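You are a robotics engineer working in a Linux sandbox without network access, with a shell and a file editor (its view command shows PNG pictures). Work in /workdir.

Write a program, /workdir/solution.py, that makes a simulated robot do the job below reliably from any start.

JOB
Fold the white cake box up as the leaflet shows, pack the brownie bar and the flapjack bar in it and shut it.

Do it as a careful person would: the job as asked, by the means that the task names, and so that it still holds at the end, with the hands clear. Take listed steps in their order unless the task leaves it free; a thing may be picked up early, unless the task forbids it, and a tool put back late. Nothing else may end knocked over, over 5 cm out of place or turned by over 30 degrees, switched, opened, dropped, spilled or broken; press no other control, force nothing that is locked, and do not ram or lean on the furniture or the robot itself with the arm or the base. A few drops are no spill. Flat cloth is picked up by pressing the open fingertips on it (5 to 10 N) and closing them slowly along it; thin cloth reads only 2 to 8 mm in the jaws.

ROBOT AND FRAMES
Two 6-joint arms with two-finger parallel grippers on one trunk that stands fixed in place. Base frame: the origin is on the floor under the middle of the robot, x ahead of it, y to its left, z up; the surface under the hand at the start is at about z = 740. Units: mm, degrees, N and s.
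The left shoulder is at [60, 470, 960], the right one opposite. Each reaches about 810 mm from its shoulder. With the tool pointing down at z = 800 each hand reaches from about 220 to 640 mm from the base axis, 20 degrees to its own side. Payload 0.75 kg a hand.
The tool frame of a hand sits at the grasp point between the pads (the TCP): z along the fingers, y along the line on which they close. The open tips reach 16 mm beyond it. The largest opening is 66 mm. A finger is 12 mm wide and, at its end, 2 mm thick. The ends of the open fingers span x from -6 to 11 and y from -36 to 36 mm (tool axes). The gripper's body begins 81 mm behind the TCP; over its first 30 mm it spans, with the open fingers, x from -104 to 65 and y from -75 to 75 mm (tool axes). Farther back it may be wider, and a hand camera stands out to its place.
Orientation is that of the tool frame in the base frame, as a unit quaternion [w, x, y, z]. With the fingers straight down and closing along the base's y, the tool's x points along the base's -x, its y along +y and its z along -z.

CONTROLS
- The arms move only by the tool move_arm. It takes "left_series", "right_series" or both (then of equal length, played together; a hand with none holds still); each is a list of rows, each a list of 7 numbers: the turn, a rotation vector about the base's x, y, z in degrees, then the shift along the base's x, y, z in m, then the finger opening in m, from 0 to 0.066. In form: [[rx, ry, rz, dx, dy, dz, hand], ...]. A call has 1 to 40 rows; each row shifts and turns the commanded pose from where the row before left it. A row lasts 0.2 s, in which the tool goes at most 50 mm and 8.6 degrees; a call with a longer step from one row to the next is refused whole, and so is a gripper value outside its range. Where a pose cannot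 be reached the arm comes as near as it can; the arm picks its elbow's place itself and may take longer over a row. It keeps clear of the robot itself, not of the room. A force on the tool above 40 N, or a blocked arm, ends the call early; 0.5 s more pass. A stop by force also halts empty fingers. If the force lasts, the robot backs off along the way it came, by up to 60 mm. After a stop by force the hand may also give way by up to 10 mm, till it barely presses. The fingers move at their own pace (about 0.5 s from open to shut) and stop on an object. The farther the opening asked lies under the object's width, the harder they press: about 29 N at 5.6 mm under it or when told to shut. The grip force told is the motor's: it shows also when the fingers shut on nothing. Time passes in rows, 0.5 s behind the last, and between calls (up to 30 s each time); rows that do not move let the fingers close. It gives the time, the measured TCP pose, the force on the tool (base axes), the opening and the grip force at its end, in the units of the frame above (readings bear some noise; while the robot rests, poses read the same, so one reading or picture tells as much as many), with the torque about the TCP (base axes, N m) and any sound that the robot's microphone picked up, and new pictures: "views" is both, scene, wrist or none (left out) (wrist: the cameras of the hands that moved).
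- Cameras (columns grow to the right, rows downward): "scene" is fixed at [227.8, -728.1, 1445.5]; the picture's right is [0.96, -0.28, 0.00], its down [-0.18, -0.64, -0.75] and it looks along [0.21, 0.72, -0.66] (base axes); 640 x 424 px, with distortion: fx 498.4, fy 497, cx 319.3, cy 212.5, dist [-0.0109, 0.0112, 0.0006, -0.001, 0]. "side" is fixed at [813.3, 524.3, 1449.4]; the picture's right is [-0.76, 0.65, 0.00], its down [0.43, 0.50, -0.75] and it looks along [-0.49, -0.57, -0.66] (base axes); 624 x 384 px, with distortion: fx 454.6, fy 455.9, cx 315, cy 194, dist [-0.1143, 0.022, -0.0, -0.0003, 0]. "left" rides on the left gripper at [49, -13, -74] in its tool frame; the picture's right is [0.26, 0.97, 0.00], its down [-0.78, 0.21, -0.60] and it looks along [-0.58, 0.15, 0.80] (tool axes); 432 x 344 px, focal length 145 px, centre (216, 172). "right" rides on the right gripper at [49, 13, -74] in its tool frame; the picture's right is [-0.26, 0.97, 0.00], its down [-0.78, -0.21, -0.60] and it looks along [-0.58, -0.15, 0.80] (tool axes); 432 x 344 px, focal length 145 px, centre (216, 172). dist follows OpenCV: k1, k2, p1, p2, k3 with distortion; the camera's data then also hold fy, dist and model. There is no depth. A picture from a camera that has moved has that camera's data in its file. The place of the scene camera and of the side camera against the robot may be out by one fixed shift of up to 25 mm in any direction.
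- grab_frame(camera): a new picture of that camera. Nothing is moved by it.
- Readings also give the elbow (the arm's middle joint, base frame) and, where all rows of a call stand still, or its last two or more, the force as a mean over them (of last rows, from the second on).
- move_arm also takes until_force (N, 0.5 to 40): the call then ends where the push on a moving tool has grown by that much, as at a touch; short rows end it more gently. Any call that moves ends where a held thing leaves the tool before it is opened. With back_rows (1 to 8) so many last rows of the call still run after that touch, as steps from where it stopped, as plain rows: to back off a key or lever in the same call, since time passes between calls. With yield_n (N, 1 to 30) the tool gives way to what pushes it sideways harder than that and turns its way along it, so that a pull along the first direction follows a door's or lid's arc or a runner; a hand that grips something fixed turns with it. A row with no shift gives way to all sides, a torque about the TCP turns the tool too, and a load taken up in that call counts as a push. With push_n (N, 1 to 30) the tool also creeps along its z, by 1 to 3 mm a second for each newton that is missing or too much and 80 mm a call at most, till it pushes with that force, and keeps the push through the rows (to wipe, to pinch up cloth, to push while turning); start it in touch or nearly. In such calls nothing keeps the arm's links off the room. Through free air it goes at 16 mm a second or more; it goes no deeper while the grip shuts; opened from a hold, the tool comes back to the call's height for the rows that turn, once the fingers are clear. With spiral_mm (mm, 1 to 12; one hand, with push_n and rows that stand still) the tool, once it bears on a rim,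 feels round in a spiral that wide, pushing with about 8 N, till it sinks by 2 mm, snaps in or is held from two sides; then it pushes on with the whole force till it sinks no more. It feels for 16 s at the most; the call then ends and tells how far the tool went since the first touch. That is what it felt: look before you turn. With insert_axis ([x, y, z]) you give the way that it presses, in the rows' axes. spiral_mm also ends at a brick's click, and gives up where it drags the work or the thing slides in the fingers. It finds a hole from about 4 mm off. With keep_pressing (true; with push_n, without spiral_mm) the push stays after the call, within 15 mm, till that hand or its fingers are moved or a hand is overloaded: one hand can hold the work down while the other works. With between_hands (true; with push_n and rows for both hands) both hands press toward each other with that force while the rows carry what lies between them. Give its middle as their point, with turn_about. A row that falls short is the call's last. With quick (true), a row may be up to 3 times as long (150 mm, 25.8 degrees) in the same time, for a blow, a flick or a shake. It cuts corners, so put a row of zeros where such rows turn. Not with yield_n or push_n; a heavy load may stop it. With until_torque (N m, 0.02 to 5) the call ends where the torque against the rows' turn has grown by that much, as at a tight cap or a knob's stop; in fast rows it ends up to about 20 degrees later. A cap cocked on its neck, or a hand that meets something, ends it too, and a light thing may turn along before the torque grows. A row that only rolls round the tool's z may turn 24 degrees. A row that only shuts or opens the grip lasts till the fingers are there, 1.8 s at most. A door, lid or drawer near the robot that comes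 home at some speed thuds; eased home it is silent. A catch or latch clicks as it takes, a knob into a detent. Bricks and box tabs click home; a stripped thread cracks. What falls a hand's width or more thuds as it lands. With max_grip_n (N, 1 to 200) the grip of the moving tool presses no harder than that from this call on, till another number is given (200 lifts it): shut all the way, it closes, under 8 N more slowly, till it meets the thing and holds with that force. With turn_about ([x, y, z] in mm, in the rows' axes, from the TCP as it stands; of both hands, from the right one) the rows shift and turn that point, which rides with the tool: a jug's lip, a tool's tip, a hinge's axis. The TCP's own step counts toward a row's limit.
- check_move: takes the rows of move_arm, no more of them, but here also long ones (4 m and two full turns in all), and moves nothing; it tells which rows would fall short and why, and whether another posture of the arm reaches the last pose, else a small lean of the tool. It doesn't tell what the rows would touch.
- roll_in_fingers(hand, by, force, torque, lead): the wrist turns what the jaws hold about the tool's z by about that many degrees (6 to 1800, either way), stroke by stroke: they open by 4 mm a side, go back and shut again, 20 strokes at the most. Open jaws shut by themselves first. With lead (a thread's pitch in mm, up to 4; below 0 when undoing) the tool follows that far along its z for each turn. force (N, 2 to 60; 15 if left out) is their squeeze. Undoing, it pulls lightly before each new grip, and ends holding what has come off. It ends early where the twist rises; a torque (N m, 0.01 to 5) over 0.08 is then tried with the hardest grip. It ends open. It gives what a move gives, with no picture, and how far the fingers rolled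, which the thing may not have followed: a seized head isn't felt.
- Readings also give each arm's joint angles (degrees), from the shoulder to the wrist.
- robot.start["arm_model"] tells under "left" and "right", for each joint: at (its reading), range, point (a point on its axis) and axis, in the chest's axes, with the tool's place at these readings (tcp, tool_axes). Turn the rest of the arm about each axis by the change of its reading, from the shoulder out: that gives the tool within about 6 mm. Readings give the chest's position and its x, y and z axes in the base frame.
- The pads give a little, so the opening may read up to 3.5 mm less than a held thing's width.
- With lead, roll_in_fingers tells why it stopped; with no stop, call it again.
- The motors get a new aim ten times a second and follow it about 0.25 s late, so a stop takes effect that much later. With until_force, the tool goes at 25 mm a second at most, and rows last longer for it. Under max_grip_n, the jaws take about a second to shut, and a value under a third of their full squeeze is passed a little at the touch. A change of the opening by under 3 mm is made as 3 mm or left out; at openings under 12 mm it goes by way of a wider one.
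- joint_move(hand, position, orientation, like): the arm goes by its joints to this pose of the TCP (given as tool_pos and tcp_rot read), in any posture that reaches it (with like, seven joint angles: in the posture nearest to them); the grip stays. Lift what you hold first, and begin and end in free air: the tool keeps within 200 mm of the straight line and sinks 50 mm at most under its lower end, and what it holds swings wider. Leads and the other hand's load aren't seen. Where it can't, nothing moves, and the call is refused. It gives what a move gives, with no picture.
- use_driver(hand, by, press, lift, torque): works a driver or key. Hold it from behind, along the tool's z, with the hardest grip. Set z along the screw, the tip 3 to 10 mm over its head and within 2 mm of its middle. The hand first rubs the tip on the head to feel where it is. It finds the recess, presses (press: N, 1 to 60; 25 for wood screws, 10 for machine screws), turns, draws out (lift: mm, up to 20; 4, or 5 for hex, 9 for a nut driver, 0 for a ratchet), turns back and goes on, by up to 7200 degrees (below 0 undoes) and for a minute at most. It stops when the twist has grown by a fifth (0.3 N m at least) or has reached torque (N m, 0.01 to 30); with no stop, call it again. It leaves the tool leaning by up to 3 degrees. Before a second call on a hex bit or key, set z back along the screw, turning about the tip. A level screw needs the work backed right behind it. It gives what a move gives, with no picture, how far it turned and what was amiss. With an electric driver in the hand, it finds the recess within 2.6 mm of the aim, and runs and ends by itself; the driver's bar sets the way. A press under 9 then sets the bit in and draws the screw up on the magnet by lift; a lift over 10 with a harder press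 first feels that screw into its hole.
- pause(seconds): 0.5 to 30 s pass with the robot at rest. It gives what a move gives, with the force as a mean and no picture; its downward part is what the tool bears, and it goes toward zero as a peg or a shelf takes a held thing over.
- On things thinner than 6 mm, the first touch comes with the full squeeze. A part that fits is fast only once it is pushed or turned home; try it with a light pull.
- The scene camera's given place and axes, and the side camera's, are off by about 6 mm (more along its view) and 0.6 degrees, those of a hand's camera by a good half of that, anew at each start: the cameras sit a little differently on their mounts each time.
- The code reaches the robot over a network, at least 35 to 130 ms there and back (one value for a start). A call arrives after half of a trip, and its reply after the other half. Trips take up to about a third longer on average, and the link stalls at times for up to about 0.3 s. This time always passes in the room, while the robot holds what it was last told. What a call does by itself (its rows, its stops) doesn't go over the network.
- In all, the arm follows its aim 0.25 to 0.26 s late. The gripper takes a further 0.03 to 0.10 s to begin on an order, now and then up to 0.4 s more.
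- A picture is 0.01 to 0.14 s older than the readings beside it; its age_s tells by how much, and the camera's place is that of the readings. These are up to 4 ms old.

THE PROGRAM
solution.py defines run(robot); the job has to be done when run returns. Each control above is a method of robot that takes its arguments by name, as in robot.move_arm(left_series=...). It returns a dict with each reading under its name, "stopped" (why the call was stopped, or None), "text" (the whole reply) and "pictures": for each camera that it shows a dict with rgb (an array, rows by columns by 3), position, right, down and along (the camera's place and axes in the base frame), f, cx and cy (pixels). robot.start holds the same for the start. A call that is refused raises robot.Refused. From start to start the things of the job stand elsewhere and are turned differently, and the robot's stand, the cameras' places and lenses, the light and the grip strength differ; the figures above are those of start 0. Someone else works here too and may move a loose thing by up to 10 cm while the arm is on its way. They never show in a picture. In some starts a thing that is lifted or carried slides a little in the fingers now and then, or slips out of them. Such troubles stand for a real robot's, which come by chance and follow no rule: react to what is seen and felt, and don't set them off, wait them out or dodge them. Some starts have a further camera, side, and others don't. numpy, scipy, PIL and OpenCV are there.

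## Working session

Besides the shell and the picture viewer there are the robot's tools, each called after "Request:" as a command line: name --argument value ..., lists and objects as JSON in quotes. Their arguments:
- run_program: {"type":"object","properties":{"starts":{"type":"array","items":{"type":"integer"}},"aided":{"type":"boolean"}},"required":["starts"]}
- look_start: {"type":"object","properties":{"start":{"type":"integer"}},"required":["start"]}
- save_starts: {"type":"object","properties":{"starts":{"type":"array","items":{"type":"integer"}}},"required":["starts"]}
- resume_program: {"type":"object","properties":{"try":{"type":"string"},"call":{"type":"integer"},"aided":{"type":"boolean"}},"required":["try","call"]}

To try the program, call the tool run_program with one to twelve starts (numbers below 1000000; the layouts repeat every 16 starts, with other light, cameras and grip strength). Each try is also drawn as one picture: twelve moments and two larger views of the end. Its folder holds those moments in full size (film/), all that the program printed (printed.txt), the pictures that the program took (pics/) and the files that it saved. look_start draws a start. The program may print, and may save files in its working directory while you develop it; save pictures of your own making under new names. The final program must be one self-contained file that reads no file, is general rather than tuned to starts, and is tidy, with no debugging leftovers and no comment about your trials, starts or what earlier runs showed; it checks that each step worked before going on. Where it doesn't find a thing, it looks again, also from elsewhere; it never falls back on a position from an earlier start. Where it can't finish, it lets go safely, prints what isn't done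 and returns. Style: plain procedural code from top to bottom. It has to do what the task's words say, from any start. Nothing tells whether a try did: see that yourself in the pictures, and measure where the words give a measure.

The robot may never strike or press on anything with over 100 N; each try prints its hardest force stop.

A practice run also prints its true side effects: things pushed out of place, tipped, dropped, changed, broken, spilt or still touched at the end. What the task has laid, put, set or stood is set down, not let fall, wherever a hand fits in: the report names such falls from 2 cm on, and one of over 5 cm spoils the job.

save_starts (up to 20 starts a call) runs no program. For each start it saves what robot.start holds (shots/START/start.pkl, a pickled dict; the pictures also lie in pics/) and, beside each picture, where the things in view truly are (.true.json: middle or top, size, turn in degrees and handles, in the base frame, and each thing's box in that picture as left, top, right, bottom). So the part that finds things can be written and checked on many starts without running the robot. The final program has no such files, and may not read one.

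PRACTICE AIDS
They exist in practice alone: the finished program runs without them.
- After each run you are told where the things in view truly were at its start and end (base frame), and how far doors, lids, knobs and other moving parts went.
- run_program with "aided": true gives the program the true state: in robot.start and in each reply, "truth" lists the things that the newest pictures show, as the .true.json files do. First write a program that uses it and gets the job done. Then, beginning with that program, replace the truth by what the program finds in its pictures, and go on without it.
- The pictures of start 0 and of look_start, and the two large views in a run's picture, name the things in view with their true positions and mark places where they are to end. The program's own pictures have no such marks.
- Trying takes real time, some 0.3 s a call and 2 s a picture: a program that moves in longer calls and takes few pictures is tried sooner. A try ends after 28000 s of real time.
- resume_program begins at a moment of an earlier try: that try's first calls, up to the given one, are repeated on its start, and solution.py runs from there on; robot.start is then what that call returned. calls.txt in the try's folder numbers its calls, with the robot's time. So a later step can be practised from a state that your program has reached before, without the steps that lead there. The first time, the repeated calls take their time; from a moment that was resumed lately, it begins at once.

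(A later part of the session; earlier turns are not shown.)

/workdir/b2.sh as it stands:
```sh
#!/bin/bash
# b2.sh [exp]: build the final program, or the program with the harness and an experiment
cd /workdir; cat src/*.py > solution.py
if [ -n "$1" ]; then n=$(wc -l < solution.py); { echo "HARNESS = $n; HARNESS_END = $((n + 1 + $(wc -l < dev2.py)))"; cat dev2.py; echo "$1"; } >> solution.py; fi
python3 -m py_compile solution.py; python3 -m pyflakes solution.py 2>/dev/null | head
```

```bash
cd /workdir && cat dev2.py; sed -n 555,660p runs/164_start1035/calls.txt | cut -c1-220; ls runs/164_start1035/pics | wc -l
```

```text
# ---------------------------------------------------------------- development harness
import pickle, time
np.set_printoptions(precision=1, suppress=True, linewidth=250)
OUT = open('out.txt', 'w'); LOG = []; NCALL = [0]; TRUTH = {}; KEEP = [True]; PEAK = [0, '']; G = globals()
def say(*a):
    OUT.write(' '.join(f'{x:.2f}' if isinstance(x, (float, np.floating)) else str(x) for x in a) + '\n'); OUT.flush()
def truth(r):
    t = r.get('truth', [])
    if isinstance(t, dict): t = t['things']
    return {a['name'].replace('white cake box ', '').replace('white cake ', ''): a for a in t}
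SHORT = {'right side': 'RS', 'left side': 'LS', 'right front ear': 'RFE', 'left front ear': 'LFE', 'right back ear': 'RBE', 'left back ear': 'LBE', 'front wall': 'FW', 'wall top': 'WT', 'inner wall': 'IW', 'back wall': 'BW', 'lid': 'LID', 'right lid wing': 'RW', 'left lid wing': 'LW', 'lid flap': 'LF'}
NAME = {'RS': ('side', -1), 'LS': ('side', 1), 'RFE': ('ear', -1, 1), 'LFE': ('ear', 1, 1), 'RBE': ('ear', -1, -1), 'LBE': ('ear', 1, -1), 'FW': 'front', 'WT': 'top', 'IW': 'inner', 'BW': 'back', 'LID': 'lid', 'RW': ('wing', -1), 'LW': ('wing', 1), 'LF': 'flap'}
BYNAME = {v: k for k, v in NAME.items()}; SHOWN = {}
def true_angles(): return {s: TRUTH[k]['now'] for k, s in SHORT.items() if k in TRUTH}
def changed():
    out = [(s, a) for s, a in true_angles().items() if abs(a - SHOWN.get(s, 0)) > 1.5]; SHOWN.update(out)
    return ' '.join(f'{s}={a:.0f}' for s, a in out)
def dbox():
    b = TRUTH.get('box')
    return f"dbox {np.r_[b['centre'][:2], (b['yaw'] + 360) % 360 - 180] - state.get('box', 0)}{' tilt %s' % b['tilt'] if b.get('tilt') else ''}" if b else ''
def where():
    global HARNESS
    import traceback
    return '>'.join(f'{f.name}:{f.lineno}' for f in traceback.extract_stack() if 'solution' in f.filename and (f.lineno < HARNESS or f.lineno > HARNESS_END) and f.name not in ('run', 'carry_out', 'send', 'move', '<genexpr>', '<module>', 'run'))
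class Spy:
    def __init__(s, robot): s.robot = robot; s.start = s.last = s.arm = robot.start; s.Refused = robot.Refused
    def __getattr__(s, n):
        def f(**k):
            r = getattr(s.robot, n)(**k); NCALL[0] += 1
            if 'left_wrist_force' in r:
                s.arm = r
                for h in HANDS:
                    F = np.linalg.norm(r[h + '_wrist_force'])
                    if F > PEAK[0]: PEAK[:] = F, h[0] + ' ' + where()
            if r.get('pictures'):
                TRUTH.update(truth(r))
                if KEEP[0]: LOG.append((NCALL[0], r, {h: state[h]['q'].copy() for h in HANDS}, state.get('box'), dict(state['folds']), where()))
            if r.get('stopped'): say('  STOP', NCALL[0], where(), r['stopped'][:95], *[np.round(r[h + '_wrist_force']) for h in HANDS])
            if r.get('heard'): say('  HEARD', NCALL[0], r['heard'], where())
            if 'short' in r.get('text', ''): say('  TEXT', NCALL[0], [l[:160] for l in r['text'].split('\n') if 'short' in l])
            s.last = r
            if HOOK[0] and n == 'move_arm': HOOK[0](r)
            return r
        return f
HOOK = [None]
def tell(tag, *hands, pic=False):
    if pic: state['robot'].grab_frame(camera='scene')
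    B = place_of(state['box'])[1]; r = state['robot'].arm
    say(f"  #{NCALL[0]} {tag}", *[f"{h[0].upper()} tip={from_base(state['box'], tip_of(h))} miss={B.T @ miss_of(h)} F={(B.T @ r[h + '_wrist_force']).round()} w={state[h]['width']:.0f} g={r[h + '_grip_force']:.1f}" for h in hands], *([dbox(), changed()] if pic else []))
def trace(*names, pic=True, views=None):
    """Log the hands after each move that is made inside these functions."""
    plain = G['move']
    def move(*a, **k):
        w = where(); on = any(n + ':' in w for n in names) and not any(n + ':' in w for n in ('travel', 'rest', 'settle'))
        if on and views and 'views' not in k: k['views'] = views
        r = plain(*a, **k)
        if on: tell(w.split('>')[-1], *[h for h in HANDS if k.get(h) is not None], pic=pic)
        return r
    G['move'] = move
def wrap(name, after):
    plain = G[name]
    def f(*a, **k):
        r = plain(*a, **k); after(r, *a, **k); return r
    f.__name__ = name; G[name] = f
SHARE = [0]
wrap('cover_of', lambda r, v, poses: SHARE.append(r[1][0] / (r[0][0] + r[1][0] + 0.02)) if len(poses) == 1 else None)
wrap('locate_box', lambda r, *c: say(f'  #{NCALL[0]} located', state['box'], dbox(), f'bare {SHARE[-1]:.3f}', *[f"{BYNAME[n]} {state['folds'][n]:.0f}/{true_angles().get(BYNAME[n], -99):.0f}" for n in c], '|', changed()))
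wrap('read_ear', lambda r, v, n: say(f'  #{NCALL[0]} ear {BYNAME[n]} {r}/{true_angles().get(BYNAME[n], -99):.0f}'))
def _bar(r, views, name, *a):
    t = TRUTH.get(name + ' bar'); say(f'  #{NCALL[0]} bar', name, r[0], r[1], 'true', *([t['centre'], t['yaw'] % 180, t.get('tilt')] if t else []))
wrap('search_bar', _bar)
wrap('plan_carry', lambda r, *a: say('  plan', r))
wrap('grip', lambda r, h, o, *f: say(f'  #{NCALL[0]} grip', where().split('>')[-1], r, state['robot'].arm[h + '_grip_force']) if o == 0 else None)
wrap('search_box', lambda r, *a: say('  SEARCH', state['box'], '->', r))
LIFT = ['']
def _tips(r, *a, **k):
    import sys
    f = sys._getframe(2)
    if f.f_code.co_name == 'lift_flap' and k.get('max_grip_n') in (6, 9):
        v = f.f_locals; LIFT[0] += f"[{v['inner_tip']() - v['landed']:.0f} w{state[v['hand']]['width'] - v['length']:.0f} g{r[v['hand'] + '_grip_force']:.0f}]"
wrap('move', _tips)
def _lift(r, n): say('  LIFT', BYNAME[n], r, LIFT[0], state['tilts'].get(n, '')); LIFT[0] = ''
wrap('lift_flap', _lift)
def print(*a): say('  PRINT', *[str(x)[:110] for x in a])
def save(name): pickle.dump((NCALL[0], {k: v for k, v in state.items() if k != 'robot'}), open(f'cp_{name}.pkl', 'wb'))
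def label(step): return step[0].__name__ + ''.join(' ' + BYNAME.get(a, str(a)) for a in step[1:] if not isinstance(a, list))
def go(robot, checkpoint=None, last=99, first=None):
    robot = Spy(robot); start = 0
    if checkpoint:
        NCALL[0], d = pickle.load(open('/workdir/runs/%s/cp_%s.pkl' % checkpoint, 'rb')); state.update({'rolled': False, 'part': None, 'tilts': {}, **d}); state['robot'] = robot; [state[h]['range'].__setitem__((2, 0), 0.35) for h in HANDS]; start = checkpoint[1] + 1
    else: set_up(robot)
    steps = [s for _, part in JOB for s in part]
    try:
        for i, step in list(enumerate(steps))[start if first is None else first:last + 1]:
            def logged(*a, f=G[step[0].__name__]):
                if state['attempt']: say('  RETRY', label(step), state['attempt'])
                return f(*a)
            PEAK[0] = 0; t = time.process_time(); ok = carry_out(logged, *step[1:]); robot.grab_frame(camera='scene'); save(i)
            say('STEP', i, label(step), 'ok' if ok else 'FAILED', f"call {NCALL[0]} t={robot.arm['t']:.0f} cpu={time.process_time() - t:.0f} peak {PEAK[0]:.0f} {PEAK[1]} |", changed(), *([state[p] for p in WORK] if i == 1 else []))
            if not ok: back_off(); break
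    finally:
        say('END', ' '.join(f'{s}={a:.0f}' for s, a in true_angles().items()), *[from_base((*TRUTH['box']['centre'][:2], TRUTH['box']['yaw'] + 180), np.array(TRUTH[b + ' bar']['centre'], float)).round() for b in BARS if b + ' bar' in TRUTH])
        save('end'); pickle.dump(LOG, open('log.pkl', 'wb'))
def any_resume(robot, runs, step, last):
    """Find the checkpoint that belongs to this resumed start by its time."""
    t = robot.pause(seconds=0.5)['t'] - 0.7
    best = min(runs, key=lambda r: abs(t - float([l for l in open(f'/workdir/runs/{r}/out.txt') if l.startswith(f'STEP {step} ')][0].split('t=')[1].split()[0])))
    say('CP', best, t); go(robot, (best, step), last=last)
def snap(tag, *hands):
    r = state['robot']; r.grab_frame(camera='scene'); r.grab_frame(camera='right'); a = true_angles()
    def tips(h):
        p, R = true_pose(state[h], state[h]['q']); w = state[h]['width'] / 2
        return ' '.join(str(from_base(state['box'], p + R @ (TIP + [0, s * w, 0]))[1:].round()) for s in (1, -1))
    say(f"  #{NCALL[0]} {tag} L {tips('left')} w={state['left']['width']:.0f} g={r.arm['left_grip_force']:.0f} F={np.round(r.arm['left_wrist_force'])} R={np.round(r.arm['right_wrist_force'])}", *[f"{k}={a[k]:.0f}" for k in ('FW', 'WT', 'IW')], dbox())
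def trace_roll():
    def after(r, *a, **k):
        w = where()
        if 'roll_front' in w and not any(n + ':' in w for n in ('travel', 'rest', 'settle', 'hold')): snap(w.split('>', 1)[-1])
    wrap('move', after); wrap('grip', after)
def trace_send(name='roll_front', keys=('FW', 'WT', 'IW'), skip=('rest', 'settle', 'hold', 'locate_box')):
    plain = G['send']
    def send(series, **k):
        w = where(); on = any(n + ':' in w for n in name.split()) and not any(n + ':' in w for n in skip)
        if on and 'views' not in k: k['views'] = 'both'
        try: return plain(series, **k)
        finally:
            if on:
                r = state['robot'].arm; a = true_angles(); B = place_of(state['box'])[1]
                p, R = true_pose(state['left'], state['left']['q']); h = state['left']['width'] / 2
                t = [from_base(state['box'], p + R @ (TIP + [0, s * h, 0])).round().astype(int) for s in (1, -1)]
                b = TRUTH['box']; d = np.r_[b['centre'][:2], (b['yaw'] + 360) % 360 - 180] - state['box']
                say(f"#{NCALL[0]} {w.split('>')[-1] if 'seat' not in w and 'pinch' not in w else w.split('>',1)[-1].replace('seat_tabs','st').replace('pinch_wall','pw')} L x{t[0][0]} {t[0][1:]}{t[1][1:]} w{2*h:.1f} g{r['left_grip_force']:.1f} F{np.round(r['left_wrist_force']).astype(int)} R{from_base(state['box'], tip_of('right')).round().astype(int)} F{np.round(r['right_wrist_force']).astype(int)}".replace('  ', ' ').replace('[ ', '['), '/'.join(f'{a[k]:.1f}' for k in keys), 'd', *d.round().astype(int), 'tilt%s' % b['tilt'] if b.get('tilt') else '')
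    G['send'] = send
def peek(robot):
    r = robot.pause(seconds=0.5)
    for k in r:
        if k.startswith(('left', 'right')): say(k, r[k])
    for c in ('scene', 'left', 'right'):
        TRUTH.update(truth(robot.grab_frame(camera=c)))
    say(true_angles()); say(TRUTH['box'])
def split_ears():
    plain = G['move']
    def move(*a, **k):
        import sys
        f = sys._getframe(1)
        while f.f_code.co_name == 'move': f = f.f_back
        if f.f_code.co_name == 'fold_ear':
            v = f.f_locals; way = k[v['hand']]
            if way is v.get('to_square'):
                S, E, W = BYNAME['side', v['side']], BYNAME[v['name']], 'BW' if v['end'] < 0 else 'FW'; out = [f"{true_angles()[S]:.0f}"]
                for part in (way[:2], way[2:3], way[3:]):
                    r = plain(**{**k, v['hand']: part, 'views': 'wrist'}); t = true_angles(); out.append(f"{t[E]:.0f}:{t[S]:.0f}/{t[W]:.1f}")
                say('  EAR', E, *out); return r
        return plain(*a, **k)
    G['move'] = move
def split_folds():
    plain = G['move']
    def move(*a, **k):
        import sys
        f = sys._getframe(1)
        while f.f_code.co_name == 'move': f = f.f_back
        if f.f_code.co_name == 'fold_over' and isinstance(k['right'], list) and len(k['right']) > 4:
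            name = f.f_back.f_locals['name']; L = f.f_locals['length']; out = []
            for part in (k['right'][:2], k['right'][2:3], k['right'][3:4], k['right'][4:]):
                r = plain(**{**k, 'right': part, 'views': 'wrist'}); p, R = true_pose(state['right'], state['right']['q']); h = state['right']['width'] / 2
                low = min((p + R @ (TIP + [0, s * h, 0]))[2] for s in (1, -1)) - TABLE; t = true_angles()[BYNAME[name]]
                out.append(f'{t:.0f}/{1.5 + L * np.sin(np.radians(t)) - low:.0f}')
            say('  FOLD', BYNAME[name], *out); return r
        return plain(*a, **k)
    G['move'] = move
555 1096.1 s move_arm
556 1097.5 s move_arm
557 1100.6 s move_arm
558 1104.6 s move_arm
559 1105.6 s move_arm
560 1108.5 s move_arm
561 1110.5 s move_arm
562 1112.7 s move_arm
563 1114.7 s move_arm
564 1118.3 s move_arm
565 1118.4 s grab_frame
566 1118.5 s grab_frame
567 1118.6 s grab_frame
568 1121.5 s move_arm
569 1122.8 s move_arm
570 1124.7 s move_arm
571 1125.7 s move_arm
572 1126.7 s move_arm
573 1128.1 s move_arm
574 1130.4 s move_arm
575 1136.2 s move_arm
576 1137.2 s move_arm
577 1140.1 s move_arm
578 1141.1 s move_arm
579 1143.3 s move_arm
580 1145.8 s move_arm
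581 1149.5 s move_arm
582 1149.5 s grab_frame
583 1149.6 s grab_frame
584 1149.7 s grab_frame
585 1154.8 s move_arm
586 1154.9 s grab_frame
587 1154.9 s grab_frame
588 1155.0 s grab_frame
589 1156.1 s move_arm
590 1158.0 s move_arm
591 1162.4 s move_arm
592 1163.8 s move_arm
593 1164.7 s move_arm
594 1168.3 s move_arm
595 1169.7 s move_arm
596 1170.8 s move_arm
597 1172.4 s move_arm
598 1176.2 s move_arm
599 1180.2 s move_arm
600 1181.1 s move_arm
601 1182.1 s move_arm
602 1183.1 s move_arm
603 1184.0 s move_arm
604 1186.2 s move_arm
605 1190.2 s move_arm
606 1191.5 s move_arm
607 1192.9 s move_arm
608 1194.3 s move_arm
609 1195.6 s move_arm
610 1197.2 s move_arm
611 1198.8 s move_arm
612 1203.3 s move_arm
613 1204.5 s move_arm
614 1212.1 s pause
615 1214.4 s move_arm
616 1220.0 s pause
617 1223.6 s move_arm
618 1223.6 s grab_frame
619 1223.7 s grab_frame
620 1223.8 s grab_frame
621 1225.7 s move_arm
622 1225.8 s grab_frame
623 1225.9 s grab_frame
624 1226.0 s grab_frame
625 1230.4 s move_arm
626 1230.4 s grab_frame
627 1230.5 s grab_frame
628 1230.6 s grab_frame
629 1231.6 s move_arm
630 1233.4 s move_arm
631 1236.0 s move_arm
632 1237.5 s move_arm
633 1238.5 s move_arm
634 1240.1 s move_arm
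635 1241.8 s move_arm
636 1245.4 s move_arm
637 1245.5 s grab_frame
638 1245.5 s grab_frame
639 1245.6 s grab_frame
640 1246.9 s move_arm
641 1246.9 s grab_frame
642 1247.0 s grab_frame
643 1247.1 s grab_frame
644 1252.3 s move_arm
645 1252.3 s grab_frame
646 1252.4 s grab_frame
647 1252.5 s grab_frame
648 1253.5 s move_arm
649 1255.5 s move_arm
650 1259.9 s move_arm
651 1261.2 s move_arm
652 1262.2 s move_arm
653 1263.2 s move_arm
654 1264.1 s move_arm
655 1267.7 s move_arm
656 1269.1 s move_arm
657 1270.2 s move_arm
658 1271.8 s move_arm
659 1275.6 s move_arm
660 1279.6 s move_arm
886
```

```bash
cd /workdir && ls runs/164_start1035/pics | grep png | awk -F_ '$1>=575 && $1<=720' | tr '\n' ' '; ls runs/164_start1035/pics | head -8; cat mont.py; cat seq.py
```

```text
578_scene.png 579_left.png 580_right.png 581_left.png 581_right.png 581_scene.png 582_scene.png 583_left.png 584_right.png 585_left.png 588_left.png 597_left.png 598_left.png 598_right.png 598_scene.png 599_scene.png 600_left.png 601_right.png 602_left.png 605_left.png 614_left.png 616_scene.png 617_left.png 618_right.png 620_scene.png 621_left.png 622_right.png 653_scene.png 654_left.png 655_right.png 657_scene.png 658_left.png 659_right.png 661_scene.png 662_left.png 663_right.png 672_scene.png 673_left.png 674_right.png 676_scene.png 677_left.png 678_right.png 680_scene.png 681_left.png 682_right.png 709_scene.png 710_left.png 711_right.png 713_scene.png 714_left.png 715_right.png 717_scene.png 718_left.png 719_right.png 000_left.json
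000_left.png
000_right.json
000_right.png
000_scene.json
000_scene.png
000_side.json
000_side.png
import sys,cv2,numpy as np
# mont.py out cols scale files...
out,cols,sc=sys.argv[1],int(sys.argv[2]),float(sys.argv[3])
ims=[]
for f in sys.argv[4:]:
    crop=None
    if '@' in f: f,c=f.split('@'); crop=list(map(int,c.split(',')))
    im=cv2.imread(f)
    if crop: im=im[crop[1]:crop[3],crop[0]:crop[2]]
    im=(255*(im/255.)**0.7).astype('u1')
    im=cv2.resize(im,None,fx=sc,fy=sc,interpolation=cv2.INTER_CUBIC if sc>1 else cv2.INTER_AREA)
    cv2.putText(im,f.split('/')[-1][:-4],(3,12),0,0.42,(0,255,255),1); ims.append(im)
h=max(i.shape[0] for i in ims); w=max(i.shape[1] for i in ims)
M=np.zeros((h*((len(ims)+cols-1)//cols),w*cols,3),'u1')
for k,i in enumerate(ims): M[k//cols*h:k//cols*h+i.shape[0],k%cols*w:k%cols*w+i.shape[1]]=i
cv2.imwrite(out,M)
import sys, glob, os
for s in sys.argv[2:]:
    d=f'runs/{sys.argv[1]}_start{s}'
    calls=[l.split() for l in open(d+'/calls.txt')]
    pics={}
    for p in glob.glob(d+'/pics/*.png'):
        n,c=os.path.basename(p)[:-4].split('_'); pics.setdefault(int(n),[]).append(c[0] if c!='side' else '')
    print('==',s,len(calls), set(c[3] for c in calls), ' '.join(calls[5]))
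    out=[];last=0
    for n in sorted(pics):
        out.append((f' {n}:' if n-last>1 else '')+''.join(sorted(pics[n]))+','); last=n
    print(''.join(out).replace('s,l,r,','LOOK,').replace('lrs,','ALL,'))
```

```bash
cd /workdir && D=runs/164_start1035/pics; python3 mont.py v/a.png 4 0.95 $D/614_left.png $D/617_left.png $D/621_left.png $D/622_right.png $D/654_left.png $D/655_right.png $D/658_left.png $D/662_left.png $D/673_left.png $D/677_left.png $D/710_left.png $D/711_right.png; python3 mont.py v/b.png 4 2.2 $(for n in 616 620 653 657 661 672 676 680 709 713 717; do echo $D/${n}_scene.png@260,130,440,280; done); sed -n 660,720p runs/164_start1035/calls.txt | awk '{printf "%s:%s%s ", $1,$2,substr($4,1,1)}'
```

```text
660:1279.6m 661:1280.5m 662:1281.5m 663:1282.5m 664:1283.4m 665:1284.9m 666:1286.5m 667:1288.5m 668:1290.8m 669:1293.8m 670:1295.2m 671:1296.1m 672:1298.5m 673:1303.1m 674:1303.1g 675:1303.2g 676:1303.3g 677:1305.3m 678:1305.4g 679:1305.4g 680:1305.5g 681:1309.9m 682:1309.9g 683:1310.0g 684:1310.0g 685:1311.1m 686:1312.1m 687:1313.1m 688:1314.0m 689:1315.0m 690:1316.8m 691:1319.3m 692:1320.7m 693:1321.7m 694:1322.8m 695:1324.6m 696:1328.2m 697:1328.2g 698:1328.3g 699:1328.4g 700:1329.6m 701:1329.7g 702:1329.8g 703:1329.8g 704:1335.0m 705:1335.0g 706:1335.1g 707:1335.2g 708:1336.2m 709:1337.2m 710:1339.2m 711:1343.5m 712:1344.9m 713:1345.9m 714:1346.8m 715:1347.8m 716:1348.8m 717:1352.3m 718:1353.7m 719:1354.9m 720:1356.4m 
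```

View /workdir/v/a.png

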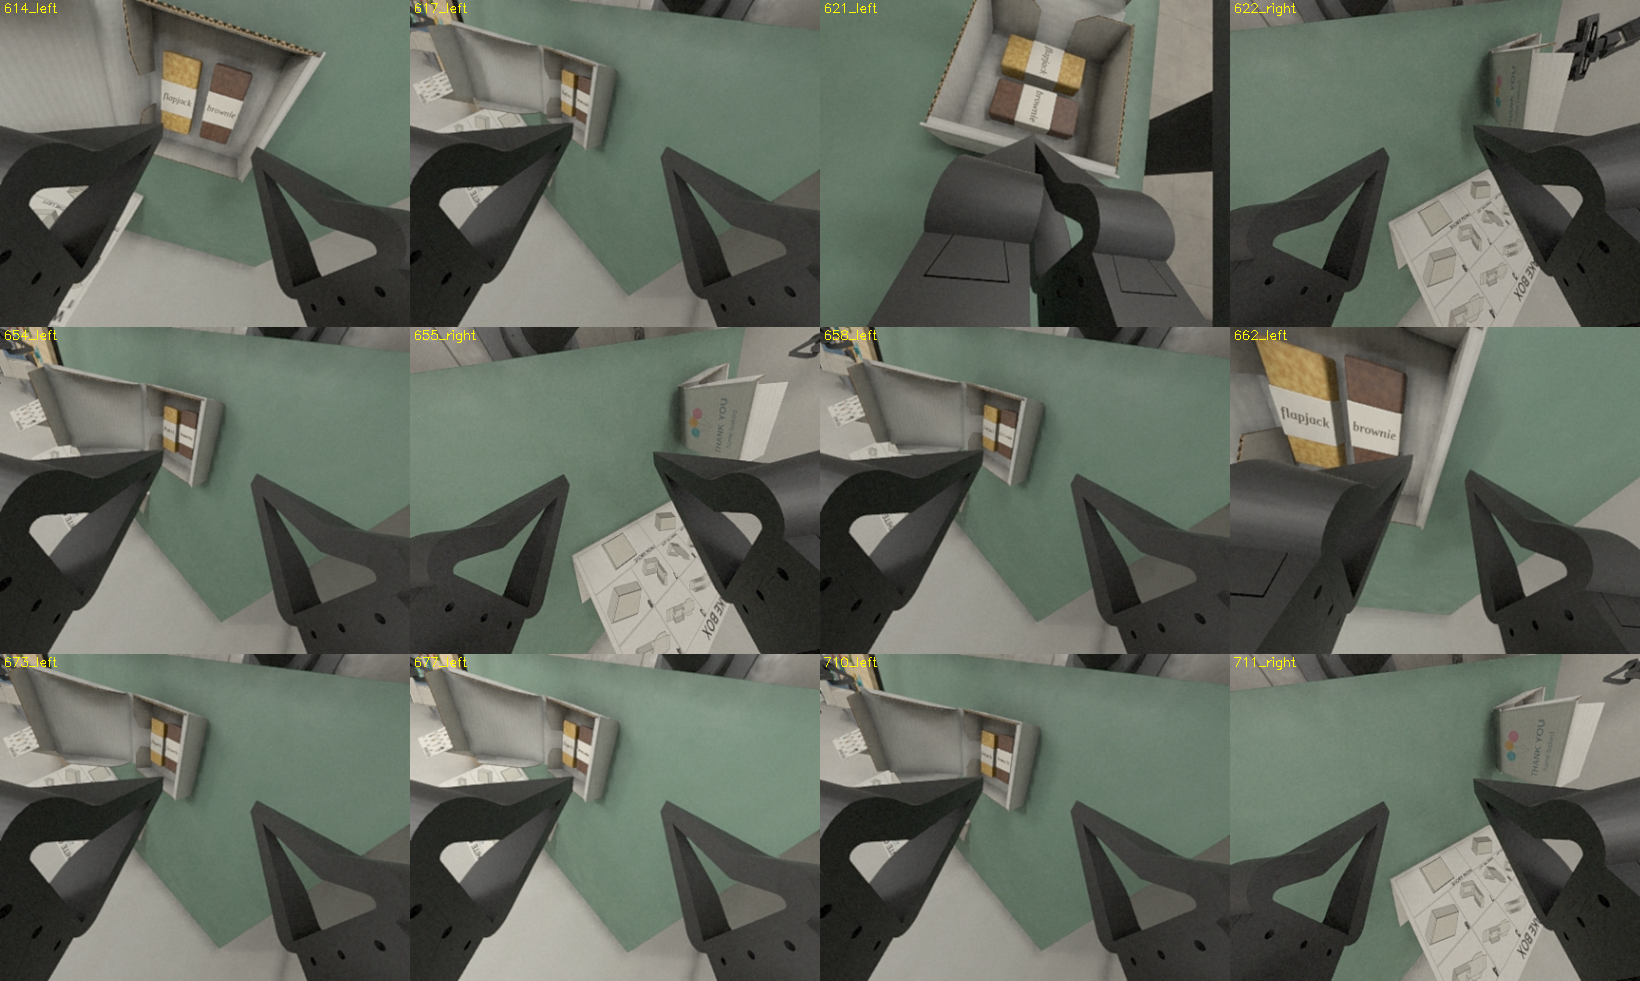

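View /workdir/v/b.png

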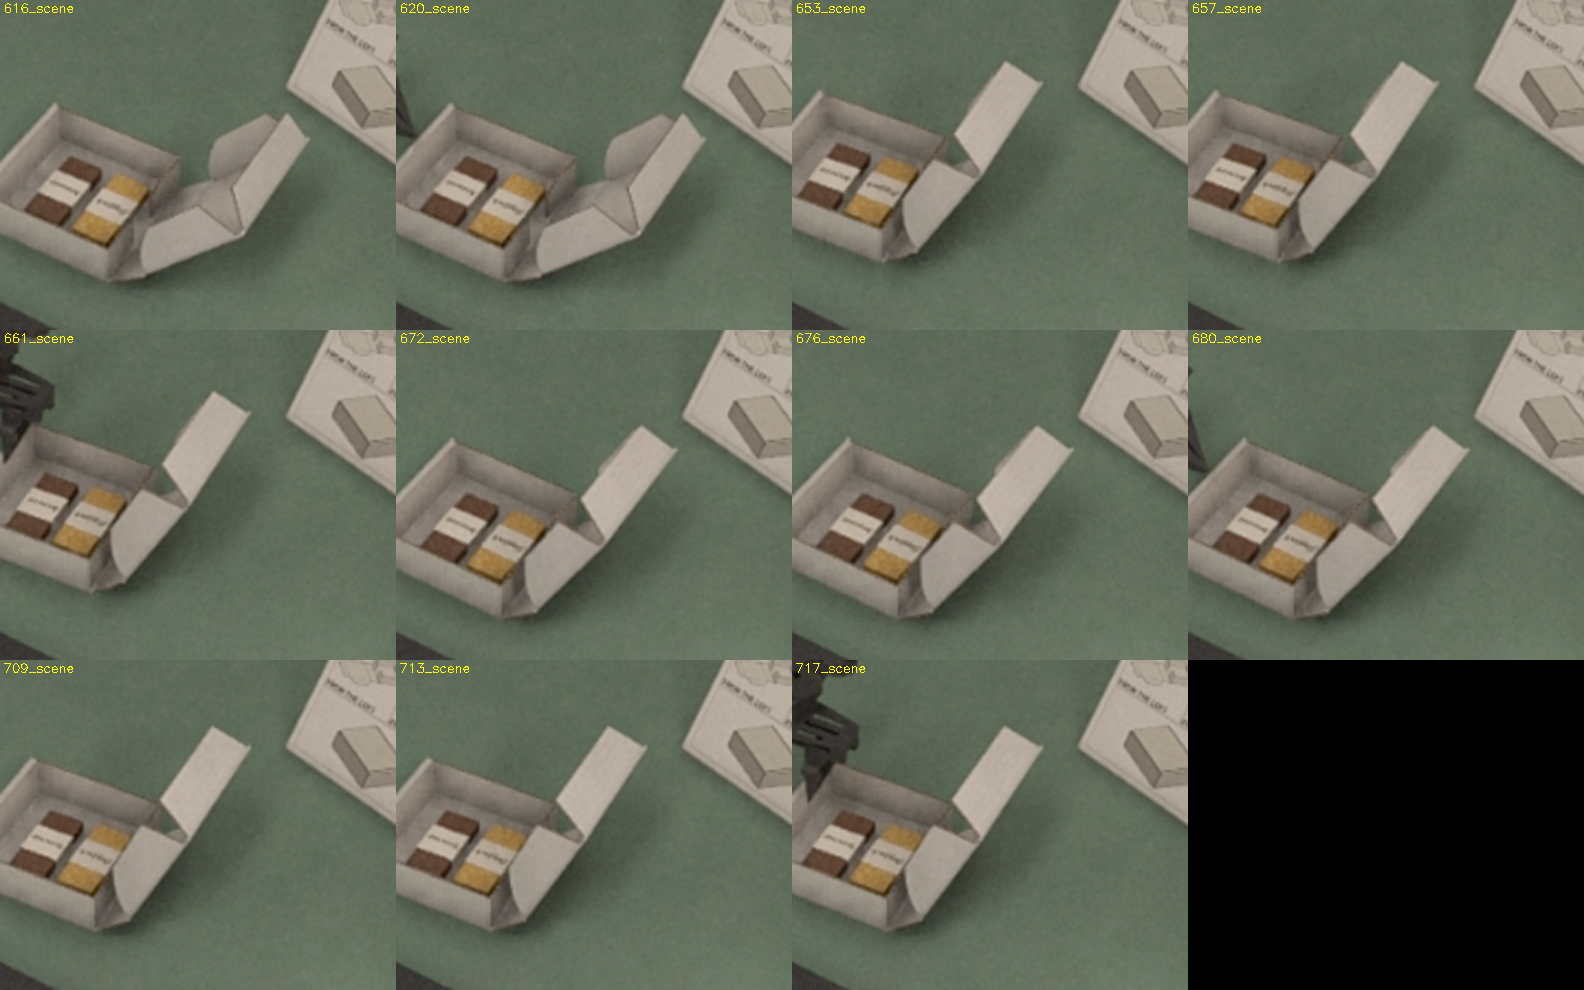

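```bash
cd /workdir && ./b2.sh 'def run(robot): peek(Spy(robot))'
```

```text
(no output)
```

Request:
resume_program --try "164_start1035" --call 588 --aided true

```text
start 1035: the program crashed; ended at 1156 s after 2 calls; force stops 1, the hardest at 40 N; side effects: none; picture: runs/165_start1035/film.png
truly, at the start (base frame, mm): white cake box middle [358.0, -59.0, 741.0], turned 158.0 degrees; brownie bar middle [312.0, 265.0, 749.0], turned 131.0 degrees; white cake box inside top [358.0, -61.0, 743.0], turned 158.0 degrees; flapjack bar middle [596.0, 224.0, 749.0], turned 161.0 degrees; white cake box right side middle [258.0, -18.0, 741.0], turned to -0.0 degrees (shut 90.0, open 0.0); white cake box back wall middle [315.0, -164.0, 741.0], turned to -0.0 degrees (shut 90.0, open 0.0); white cake box left side middle [459.0, -101.0, 741.0], turned to -0.0 degrees (shut 90.0, open 0.0); white cake box front wall middle [402.0, 45.0, 741.0], turned to -0.0 degrees (shut 90.0, open 0.0); white cake box wall top middle [413.0, 73.0, 741.0], turned to -0.0 degrees (shut 90.0, open 0.0); white cake box right back ear middle [216.0, -122.0, 741.0], turned to 0.0 degrees (shut 90.0, open 0.0); white cake box right front ear middle [301.0, 86.0, 741.0], turned to -0.0 degrees (shut 90.0, open 0.0); white cake box left back ear middle [416.0, -205.0, 741.0], turned to 0.0 degrees (shut 90.0, open 0.0); white cake box left front ear middle [501.0, 3.0, 741.0], turned to -0.0 degrees (shut 90.0, open 0.0); white cake box inner wall middle [424.0, 100.0, 741.0], turned to -0.0 degrees (shut 90.0, open 0.0); white cake box lid middle [274.0, -264.0, 741.0], turned to -0.0 degrees (shut 90.0, open 0.0); white cake box right lid wing middle [183.0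, -230.0, 741.0], turned to 0.0 degrees (shut 90.0, open 0.0)
truly, at the end (base frame, mm): white cake box middle [397.0, 105.0, 741.0], turned -179.0 degrees; brownie bar middle [395.0, 128.0, 752.0], turned 91.0 degrees; white cake box inside top [397.0, 103.0, 743.0], turned -179.0 degrees; flapjack bar middle [399.0, 65.0, 752.0], turned 90.0 degrees; white cake box wall top middle [396.0, 188.0, 795.0], turned to 88.2 degrees (shut 90.0, open 0.0); white cake box front wall middle [396.0, 191.0, 768.0], turned to 89.5 degrees (shut 90.0, open 0.0); white cake box inner wall middle [396.0, 184.0, 769.0], turned to 91.1 degrees (shut 90.0, open 0.0); white cake box right front ear middle [344.0, 187.0, 767.0], turned to 89.6 degrees (shut 90.0, open 0.0); white cake box left front ear middle [447.0, 189.0, 767.0], turned to 89.6 degrees (shut 90.0, open 0.0); white cake box right side middle [316.0, 104.0, 768.0], turned to 91.2 degrees (shut 90.0, open 0.0); white cake box left side middle [477.0, 106.0, 768.0], turned to 91.4 degrees (shut 90.0, open 0.0); white cake box right back ear middle [346.0, 22.0, 767.0], turned to 93.1 degrees (shut 90.0, open 0.0); white cake box left back ear middle [449.0, 24.0, 767.0], turned to 94.6 degrees (shut 90.0, open 0.0); white cake box back wall middle [398.0, -2.0, 759.0], turned to 41.2 degrees (shut 90.0, open 0.0); white cake box lid flap middle [399.0, -117.0, 920.0], turned to 69.8 degrees (shut 90.0, open 0.0); white cake box right lid wing middle [324.0, -62.0, 854.0], turned to 95.6 degrees (shut 90.0, open 0.0)
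truly, parts that move: white cake box right side turns from 90 (shut) to 0 (open) degrees: -0 at the start, -0 to 158 on the way, 91.2 at the end; white cake box back wall turns from 90 (shut) to 0 (open) degrees: -0 at the start, -1.6 to 90.6 on the way, 41.2 at the end; white cake box left side turns from 90 (shut) to 0 (open) degrees: -0 at the start, -0 to 159 on the way, 91.4 at the end; white cake box front wall turns from 90 (shut) to 0 (open) degrees: -0 at the start, -0.1 to 90.6 on the way, 89.5 at the end; white cake box wall top turns from 90 (shut) to 0 (open) degrees: -0 at the start, -0.1 to 94 on the way, 88.2 at the end; white cake box right back ear turns from 90 (shut) to 0 (open) degrees: 0 at the start, -69 to 157.5 on the way, 93.1 at the end; white cake box right front ear turns from 90 (shut) to 0 (open) degrees: -0 at the start, -69 to 147 on the way, 89.6 at the end; white cake box left back ear turns from 90 (shut) to 0 (open) degrees: 0 at the start, -72.1 to 160.2 on the way, 94.6 at the end
Traceback (most recent call last):
  File "solution.py", line 1738, in run
    def run(robot): peek(Spy(robot))
                    ~~~~^^^^^^^^^^^^
  File "solution.py", line 1706, in peek
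    TRUTH.update(truth(robot.grab_frame(camera=c)))
                       ~~~~~~~~~~~~~~~~^^^^^^^^^^
  File "solution.py", line 1604, in f
    if KEEP[0]: LOG.append((NCALL[0], r, {h: state[h]['q'].copy() for h in HANDS}, state.get('box'), dict(state['folds']), where()))
                                             ~~~~~^^^
KeyError: 'left'
```

```bash
cd /workdir && ./b2.sh 'def run(robot): peek(robot)'
```

```text
(no output)
```

Request:
resume_program --try "164_start1035" --call 603 --aided true

```text
start 1035: the program ran to its end; ended at 1185 s after 4 calls; force stops 0; side effects: cake box lid is still touched; cake box flap is still touched; picture: runs/166_start1035/film.png
truly, at the start (base frame, mm): white cake box middle [358.0, -59.0, 741.0], turned 158.0 degrees; brownie bar middle [312.0, 265.0, 749.0], turned 131.0 degrees; white cake box inside top [358.0, -61.0, 743.0], turned 158.0 degrees; flapjack bar middle [596.0, 224.0, 749.0], turned 161.0 degrees; white cake box right side middle [258.0, -18.0, 741.0], turned to -0.0 degrees (shut 90.0, open 0.0); white cake box back wall middle [315.0, -164.0, 741.0], turned to -0.0 degrees (shut 90.0, open 0.0); white cake box left side middle [459.0, -101.0, 741.0], turned to -0.0 degrees (shut 90.0, open 0.0); white cake box front wall middle [402.0, 45.0, 741.0], turned to -0.0 degrees (shut 90.0, open 0.0); white cake box wall top middle [413.0, 73.0, 741.0], turned to -0.0 degrees (shut 90.0, open 0.0); white cake box right back ear middle [216.0, -122.0, 741.0], turned to 0.0 degrees (shut 90.0, open 0.0); white cake box right front ear middle [301.0, 86.0, 741.0], turned to -0.0 degrees (shut 90.0, open 0.0); white cake box left back ear middle [416.0, -205.0, 741.0],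 turned to 0.0 degrees (shut 90.0, open 0.0); white cake box left front ear middle [501.0, 3.0, 741.0], turned to -0.0 degrees (shut 90.0, open 0.0); white cake box inner wall middle [424.0, 100.0, 741.0], turned to -0.0 degrees (shut 90.0, open 0.0); white cake box lid middle [274.0, -264.0, 741.0], turned to -0.0 degrees (shut 90.0, open 0.0); white cake box right lid wing middle [183.0, -230.0, 741.0], turned to 0.0 degrees (shut 90.0, open 0.0)
truly, at the end (base frame, mm): white cake box middle [403.0, 122.0, 741.0], turned -172.0 degrees; brownie bar middle [398.0, 144.0, 752.0], turned 98.0 degrees; white cake box inside top [403.0, 120.0, 743.0], turned -172.0 degrees; flapjack bar middle [410.0, 83.0, 752.0], turned 98.0 degrees; white cake box lid middle [408.0, 89.0, 857.0], turned to 39.3 degrees (shut 90.0, open 0.0); white cake box lid flap middle [400.0, 144.0, 897.0], turned to 132.1 degrees (shut 90.0, open 0.0); white cake box right lid wing middle [331.0, 96.0, 846.0], turned to 95.6 degrees (shut 90.0, open 0.0); white cake box left lid wing middle [484.0, 118.0, 846.0], turned to 83.6 degrees (shut 90.0, open 0.0); white cake box wall top middle [391.0, 204.0, 795.0], turned to 88.1 degrees (shut 90.0, open 0.0); white cake box back wall middle [415.0, 36.0, 768.0], turned to 90.9 degrees (shut 90.0, open 0.0); white cake box right back ear middle [362.0, 38.0, 767.0], turned to 102.6 degrees (shut 90.0, open 0.0); white cake box left back ear middle [466.0, 53.0, 767.0], turned to 102.7 degrees (shut 90.0, open 0.0); white cake box inner wall middle [392.0, 201.0, 769.0], turned to 91.2 degrees (shut 90.0, open 0.0); white cake box front wall middle [391.0, 208.0, 768.0], turned to 89.5 degrees (shut 90.0, open 0.0); white cake box right side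 middle [323.0, 110.0, 768.0], turned to 91.1 degrees (shut 90.0, open 0.0); white cake box left side middle [483.0, 133.0, 768.0], turned to 91.3 degrees (shut 90.0, open 0.0)
truly, parts that move: white cake box right side turns from 90 (shut) to 0 (open) degrees: -0 at the start, -0 to 91.2 on the way, 91.1 at the end; white cake box back wall turns from 90 (shut) to 0 (open) degrees: -0 at the start, -0 to 91.2 on the way, 90.9 at the end; white cake box left side turns from 90 (shut) to 0 (open) degrees: -0 at the start, -0 to 91.4 on the way, 91.3 at the end; white cake box front wall turns from 90 (shut) to 0 (open) degrees: -0 at the start, -0 to 90.5 on the way, 89.5 at the end; white cake box wall top turns from 90 (shut) to 0 (open) degrees: -0 at the start, -0 to 88.2 on the way, 88.1 at the end; white cake box right back ear turns from 90 (shut) to 0 (open) degrees: 0 at the start, 0 to 109.2 on the way, 102.6 at the end; white cake box right front ear turns from 90 (shut) to 0 (open) degrees: -0 at the start, -0 to -0 on the way, -0 at the end; white cake box left back ear turns from 90 (shut) to 0 (open) degrees: 0 at the start, 0 to 109 on the way, 102.7 at the end
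```

Request:
resume_program --try "164_start1035" --call 611 --aided true

```text
start 1035: the program ran to its end; ended at 1200 s after 4 calls; force stops 0; side effects: cake box lid is still touched; picture: runs/167_start1035/film.png
truly, at the start (base frame, mm): white cake box middle [358.0, -59.0, 741.0], turned 158.0 degrees; brownie bar middle [312.0, 265.0, 749.0], turned 131.0 degrees; white cake box inside top [358.0, -61.0, 743.0], turned 158.0 degrees; flapjack bar middle [596.0, 224.0, 749.0], turned 161.0 degrees; white cake box right side middle [258.0, -18.0, 741.0], turned to -0.0 degrees (shut 90.0, open 0.0); white cake box back wall middle [315.0, -164.0, 741.0], turned to -0.0 degrees (shut 90.0, open 0.0); white cake box left side middle [459.0, -101.0, 741.0], turned to -0.0 degrees (shut 90.0, open 0.0); white cake box front wall middle [402.0, 45.0, 741.0], turned to -0.0 degrees (shut 90.0, open 0.0); white cake box wall top middle [413.0, 73.0, 741.0], turned to -0.0 degrees (shut 90.0, open 0.0); white cake box right back ear middle [216.0, -122.0, 741.0], turned to 0.0 degrees (shut 90.0, open 0.0); white cake box right front ear middle [301.0, 86.0, 741.0], turned to -0.0 degrees (shut 90.0, open 0.0); white cake box left back ear middle [416.0, -205.0, 741.0], turned to 0.0 degrees (shut 90.0, open 0.0); white cake box left front ear middle [501.0, 3.0, 741.0], turned to -0.0 degrees (shut 90.0, open 0.0); white cake box inner wall middle [424.0, 100.0, 741.0], turned to -0.0 degrees (shut 90.0, open 0.0); white cake box lid middle [274.0, -264.0, 741.0], turned to -0.0 degrees (shut 90.0, open 0.0); white cake box right lid wing middle [183.0, -230.0, 741.0], turned to 0.0 degrees (shut 90.0, open 0.0)
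truly, at the end (base frame, mm): white cake box middle [405.0, 141.0, 741.0], turned -176.0 degrees; brownie bar middle [400.0, 161.0, 752.0], turned 95.0 degrees; white cake box inside top [405.0, 139.0, 743.0], turned -176.0 degrees; flapjack bar middle [409.0, 101.0, 752.0], turned 94.0 degrees; white cake box back wall middle [412.0, 40.0, 764.0], turned to 58.7 degrees (shut 90.0, open 0.0); white cake box right back ear middle [359.0, 55.0, 767.0], turned to 93.0 degrees (shut 90.0, open 0.0); white cake box wall top middle [399.0, 224.0, 795.0], turned to 88.0 degrees (shut 90.0, open 0.0); white cake box inner wall middle [399.0, 220.0, 769.0], turned to 91.2 degrees (shut 90.0, open 0.0); white cake box front wall middle [399.0, 227.0, 768.0], turned to 89.5 degrees (shut 90.0, open 0.0); white cake box left back ear middle [462.0, 64.0, 767.0], turned to 94.5 degrees (shut 90.0, open 0.0); white cake box lid middle [413.0, 22.0, 868.0], turned to 27.7 degrees (shut 90.0, open 0.0); white cake box right side middle [324.0, 135.0, 768.0], turned to 91.1 degrees (shut 90.0, open 0.0); white cake box left side middle [486.0, 146.0, 768.0], turned to 91.3 degrees (shut 90.0, open 0.0); white cake box right lid wing middle [337.0, 37.0, 873.0], turned to 95.6 degrees (shut 90.0, open 0.0); white cake box left lid wing middle [491.0, 47.0, 873.0], turned to 83.3 degrees (shut 90.0, open 0.0); white cake box lid flap middle [412.0, 38.0, 955.0], turned to 78.8 degrees (shut 90.0, open 0.0)
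truly, parts that move: white cake box right side turns from 90 (shut) to 0 (open) degrees: -0 at the start, -0 to 91.1 on the way, 91.1 at the end; white cake box back wall turns from 90 (shut) to 0 (open) degrees: -0 at the start, -0 to 91 on the way, 58.7 at the end; white cake box left side turns from 90 (shut) to 0 (open) degrees: -0 at the start, -0 to 91.3 on the way, 91.3 at the end; white cake box front wall turns from 90 (shut) to 0 (open) degrees: -0 at the start, -0 to 89.5 on the way, 89.5 at the end; white cake box wall top turns from 90 (shut) to 0 (open) degrees: -0 at the start, -0 to 88.1 on the way, 88 at the end; white cake box right back ear turns from 90 (shut) to 0 (open) degrees: 0 at the start, 0 to 93 on the way, 93 at the end; white cake box right front ear turns from 90 (shut) to 0 (open) degrees: -0 at the start, -0 to -0 on the way, -0 at the end; white cake box left back ear turns from 90 (shut) to 0 (open) degrees: 0 at the start, 0 to 94.5 on the way, 94.5 at the end
```

Request:
resume_program --try "164_start1035" --call 613 --aided true

```text
start 1035: the program ran to its end; ended at 1206 s after 4 calls; force stops 0; side effects: cake box lid is still touched; picture: runs/168_start1035/film.png
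truly, at the start (base frame, mm): white cake box middle [358.0, -59.0, 741.0], turned 158.0 degrees; brownie bar middle [312.0, 265.0, 749.0], turned 131.0 degrees; white cake box inside top [358.0, -61.0, 743.0], turned 158.0 degrees; flapjack bar middle [596.0, 224.0, 749.0], turned 161.0 degrees; white cake box right side middle [258.0, -18.0, 741.0], turned to -0.0 degrees (shut 90.0, open 0.0); white cake box back wall middle [315.0, -164.0, 741.0], turned to -0.0 degrees (shut 90.0, open 0.0); white cake box left side middle [459.0, -101.0, 741.0], turned to -0.0 degrees (shut 90.0, open 0.0); white cake box front wall middle [402.0, 45.0, 741.0], turned to -0.0 degrees (shut 90.0, open 0.0); white cake box wall top middle [413.0, 73.0, 741.0], turned to -0.0 degrees (shut 90.0, open 0.0); white cake box right back ear middle [216.0, -122.0, 741.0], turned to 0.0 degrees (shut 90.0, open 0.0); white cake box right front ear middle [301.0, 86.0, 741.0], turned to -0.0 degrees (shut 90.0, open 0.0); white cake box left back ear middle [416.0, -205.0, 741.0], turned to 0.0 degrees (shut 90.0, open 0.0); white cake box left front ear middle [501.0, 3.0, 741.0], turned to -0.0 degrees (shut 90.0, open 0.0); white cake box inner wall middle [424.0, 100.0, 741.0], turned to -0.0 degrees (shut 90.0, open 0.0); white cake box lid middle [274.0, -264.0, 741.0], turned to -0.0 degrees (shut 90.0, open 0.0); white cake box right lid wing middle [183.0, -230.0, 741.0], turned to 0.0 degrees (shut 90.0, open 0.0)
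truly, at the end (base frame, mm): white cake box middle [405.0, 141.0, 741.0], turned -176.0 degrees; brownie bar middle [400.0, 161.0, 752.0], turned 95.0 degrees; white cake box inside top [405.0, 139.0, 743.0], turned -176.0 degrees; flapjack bar middle [409.0, 101.0, 752.0], turned 94.0 degrees; white cake box back wall middle [412.0, 40.0, 764.0], turned to 58.9 degrees (shut 90.0, open 0.0); white cake box wall top middle [399.0, 224.0, 795.0], turned to 88.0 degrees (shut 90.0, open 0.0); white cake box right back ear middle [359.0, 55.0, 767.0], turned to 93.0 degrees (shut 90.0, open 0.0); white cake box inner wall middle [399.0, 220.0, 769.0], turned to 91.2 degrees (shut 90.0, open 0.0); white cake box front wall middle [399.0, 227.0, 768.0], turned to 89.5 degrees (shut 90.0, open 0.0); white cake box right front ear middle [347.0, 220.0, 767.0], turned to 89.6 degrees (shut 90.0, open 0.0); white cake box right side middle [324.0, 135.0, 768.0], turned to 91.1 degrees (shut 90.0, open 0.0); white cake box left back ear middle [462.0, 64.0, 767.0], turned to 94.5 degrees (shut 90.0, open 0.0); white cake box lid middle [413.0, 22.0, 868.0], turned to 27.6 degrees (shut 90.0, open 0.0); white cake box left side middle [486.0, 146.0, 768.0], turned to 91.3 degrees (shut 90.0, open 0.0); white cake box right lid wing middle [337.0, 37.0, 873.0], turned to 95.6 degrees (shut 90.0, open 0.0); white cake box left lid wing middle [491.0, 48.0, 873.0], turned to 83.3 degrees (shut 90.0, open 0.0)
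truly, parts that move: white cake box right side turns from 90 (shut) to 0 (open) degrees: -0 at the start, -0 to 91.1 on the way, 91.1 at the end; white cake box back wall turns from 90 (shut) to 0 (open) degrees: -0 at the start, -0 to 58.9 on the way, 58.9 at the end; white cake box left side turns from 90 (shut) to 0 (open) degrees: -0 at the start, -0 to 91.3 on the way, 91.3 at the end; white cake box front wall turns from 90 (shut) to 0 (open) degrees: -0 at the start, -0 to 89.5 on the way, 89.5 at the end; white cake box wall top turns from 90 (shut) to 0 (open) degrees: -0 at the start, -0 to 88 on the way, 88 at the end; white cake box right back ear turns from 90 (shut) to 0 (open) degrees: 0 at the start, 0 to 93 on the way, 93 at the end; white cake box right front ear turns from 90 (shut) to 0 (open) degrees: -0 at the start, -0 to 89.6 on the way, 89.6 at the end; white cake box left back ear turns from 90 (shut) to 0 (open) degrees: 0 at the start, 0 to 94.5 on the way, 94.5 at the end
```

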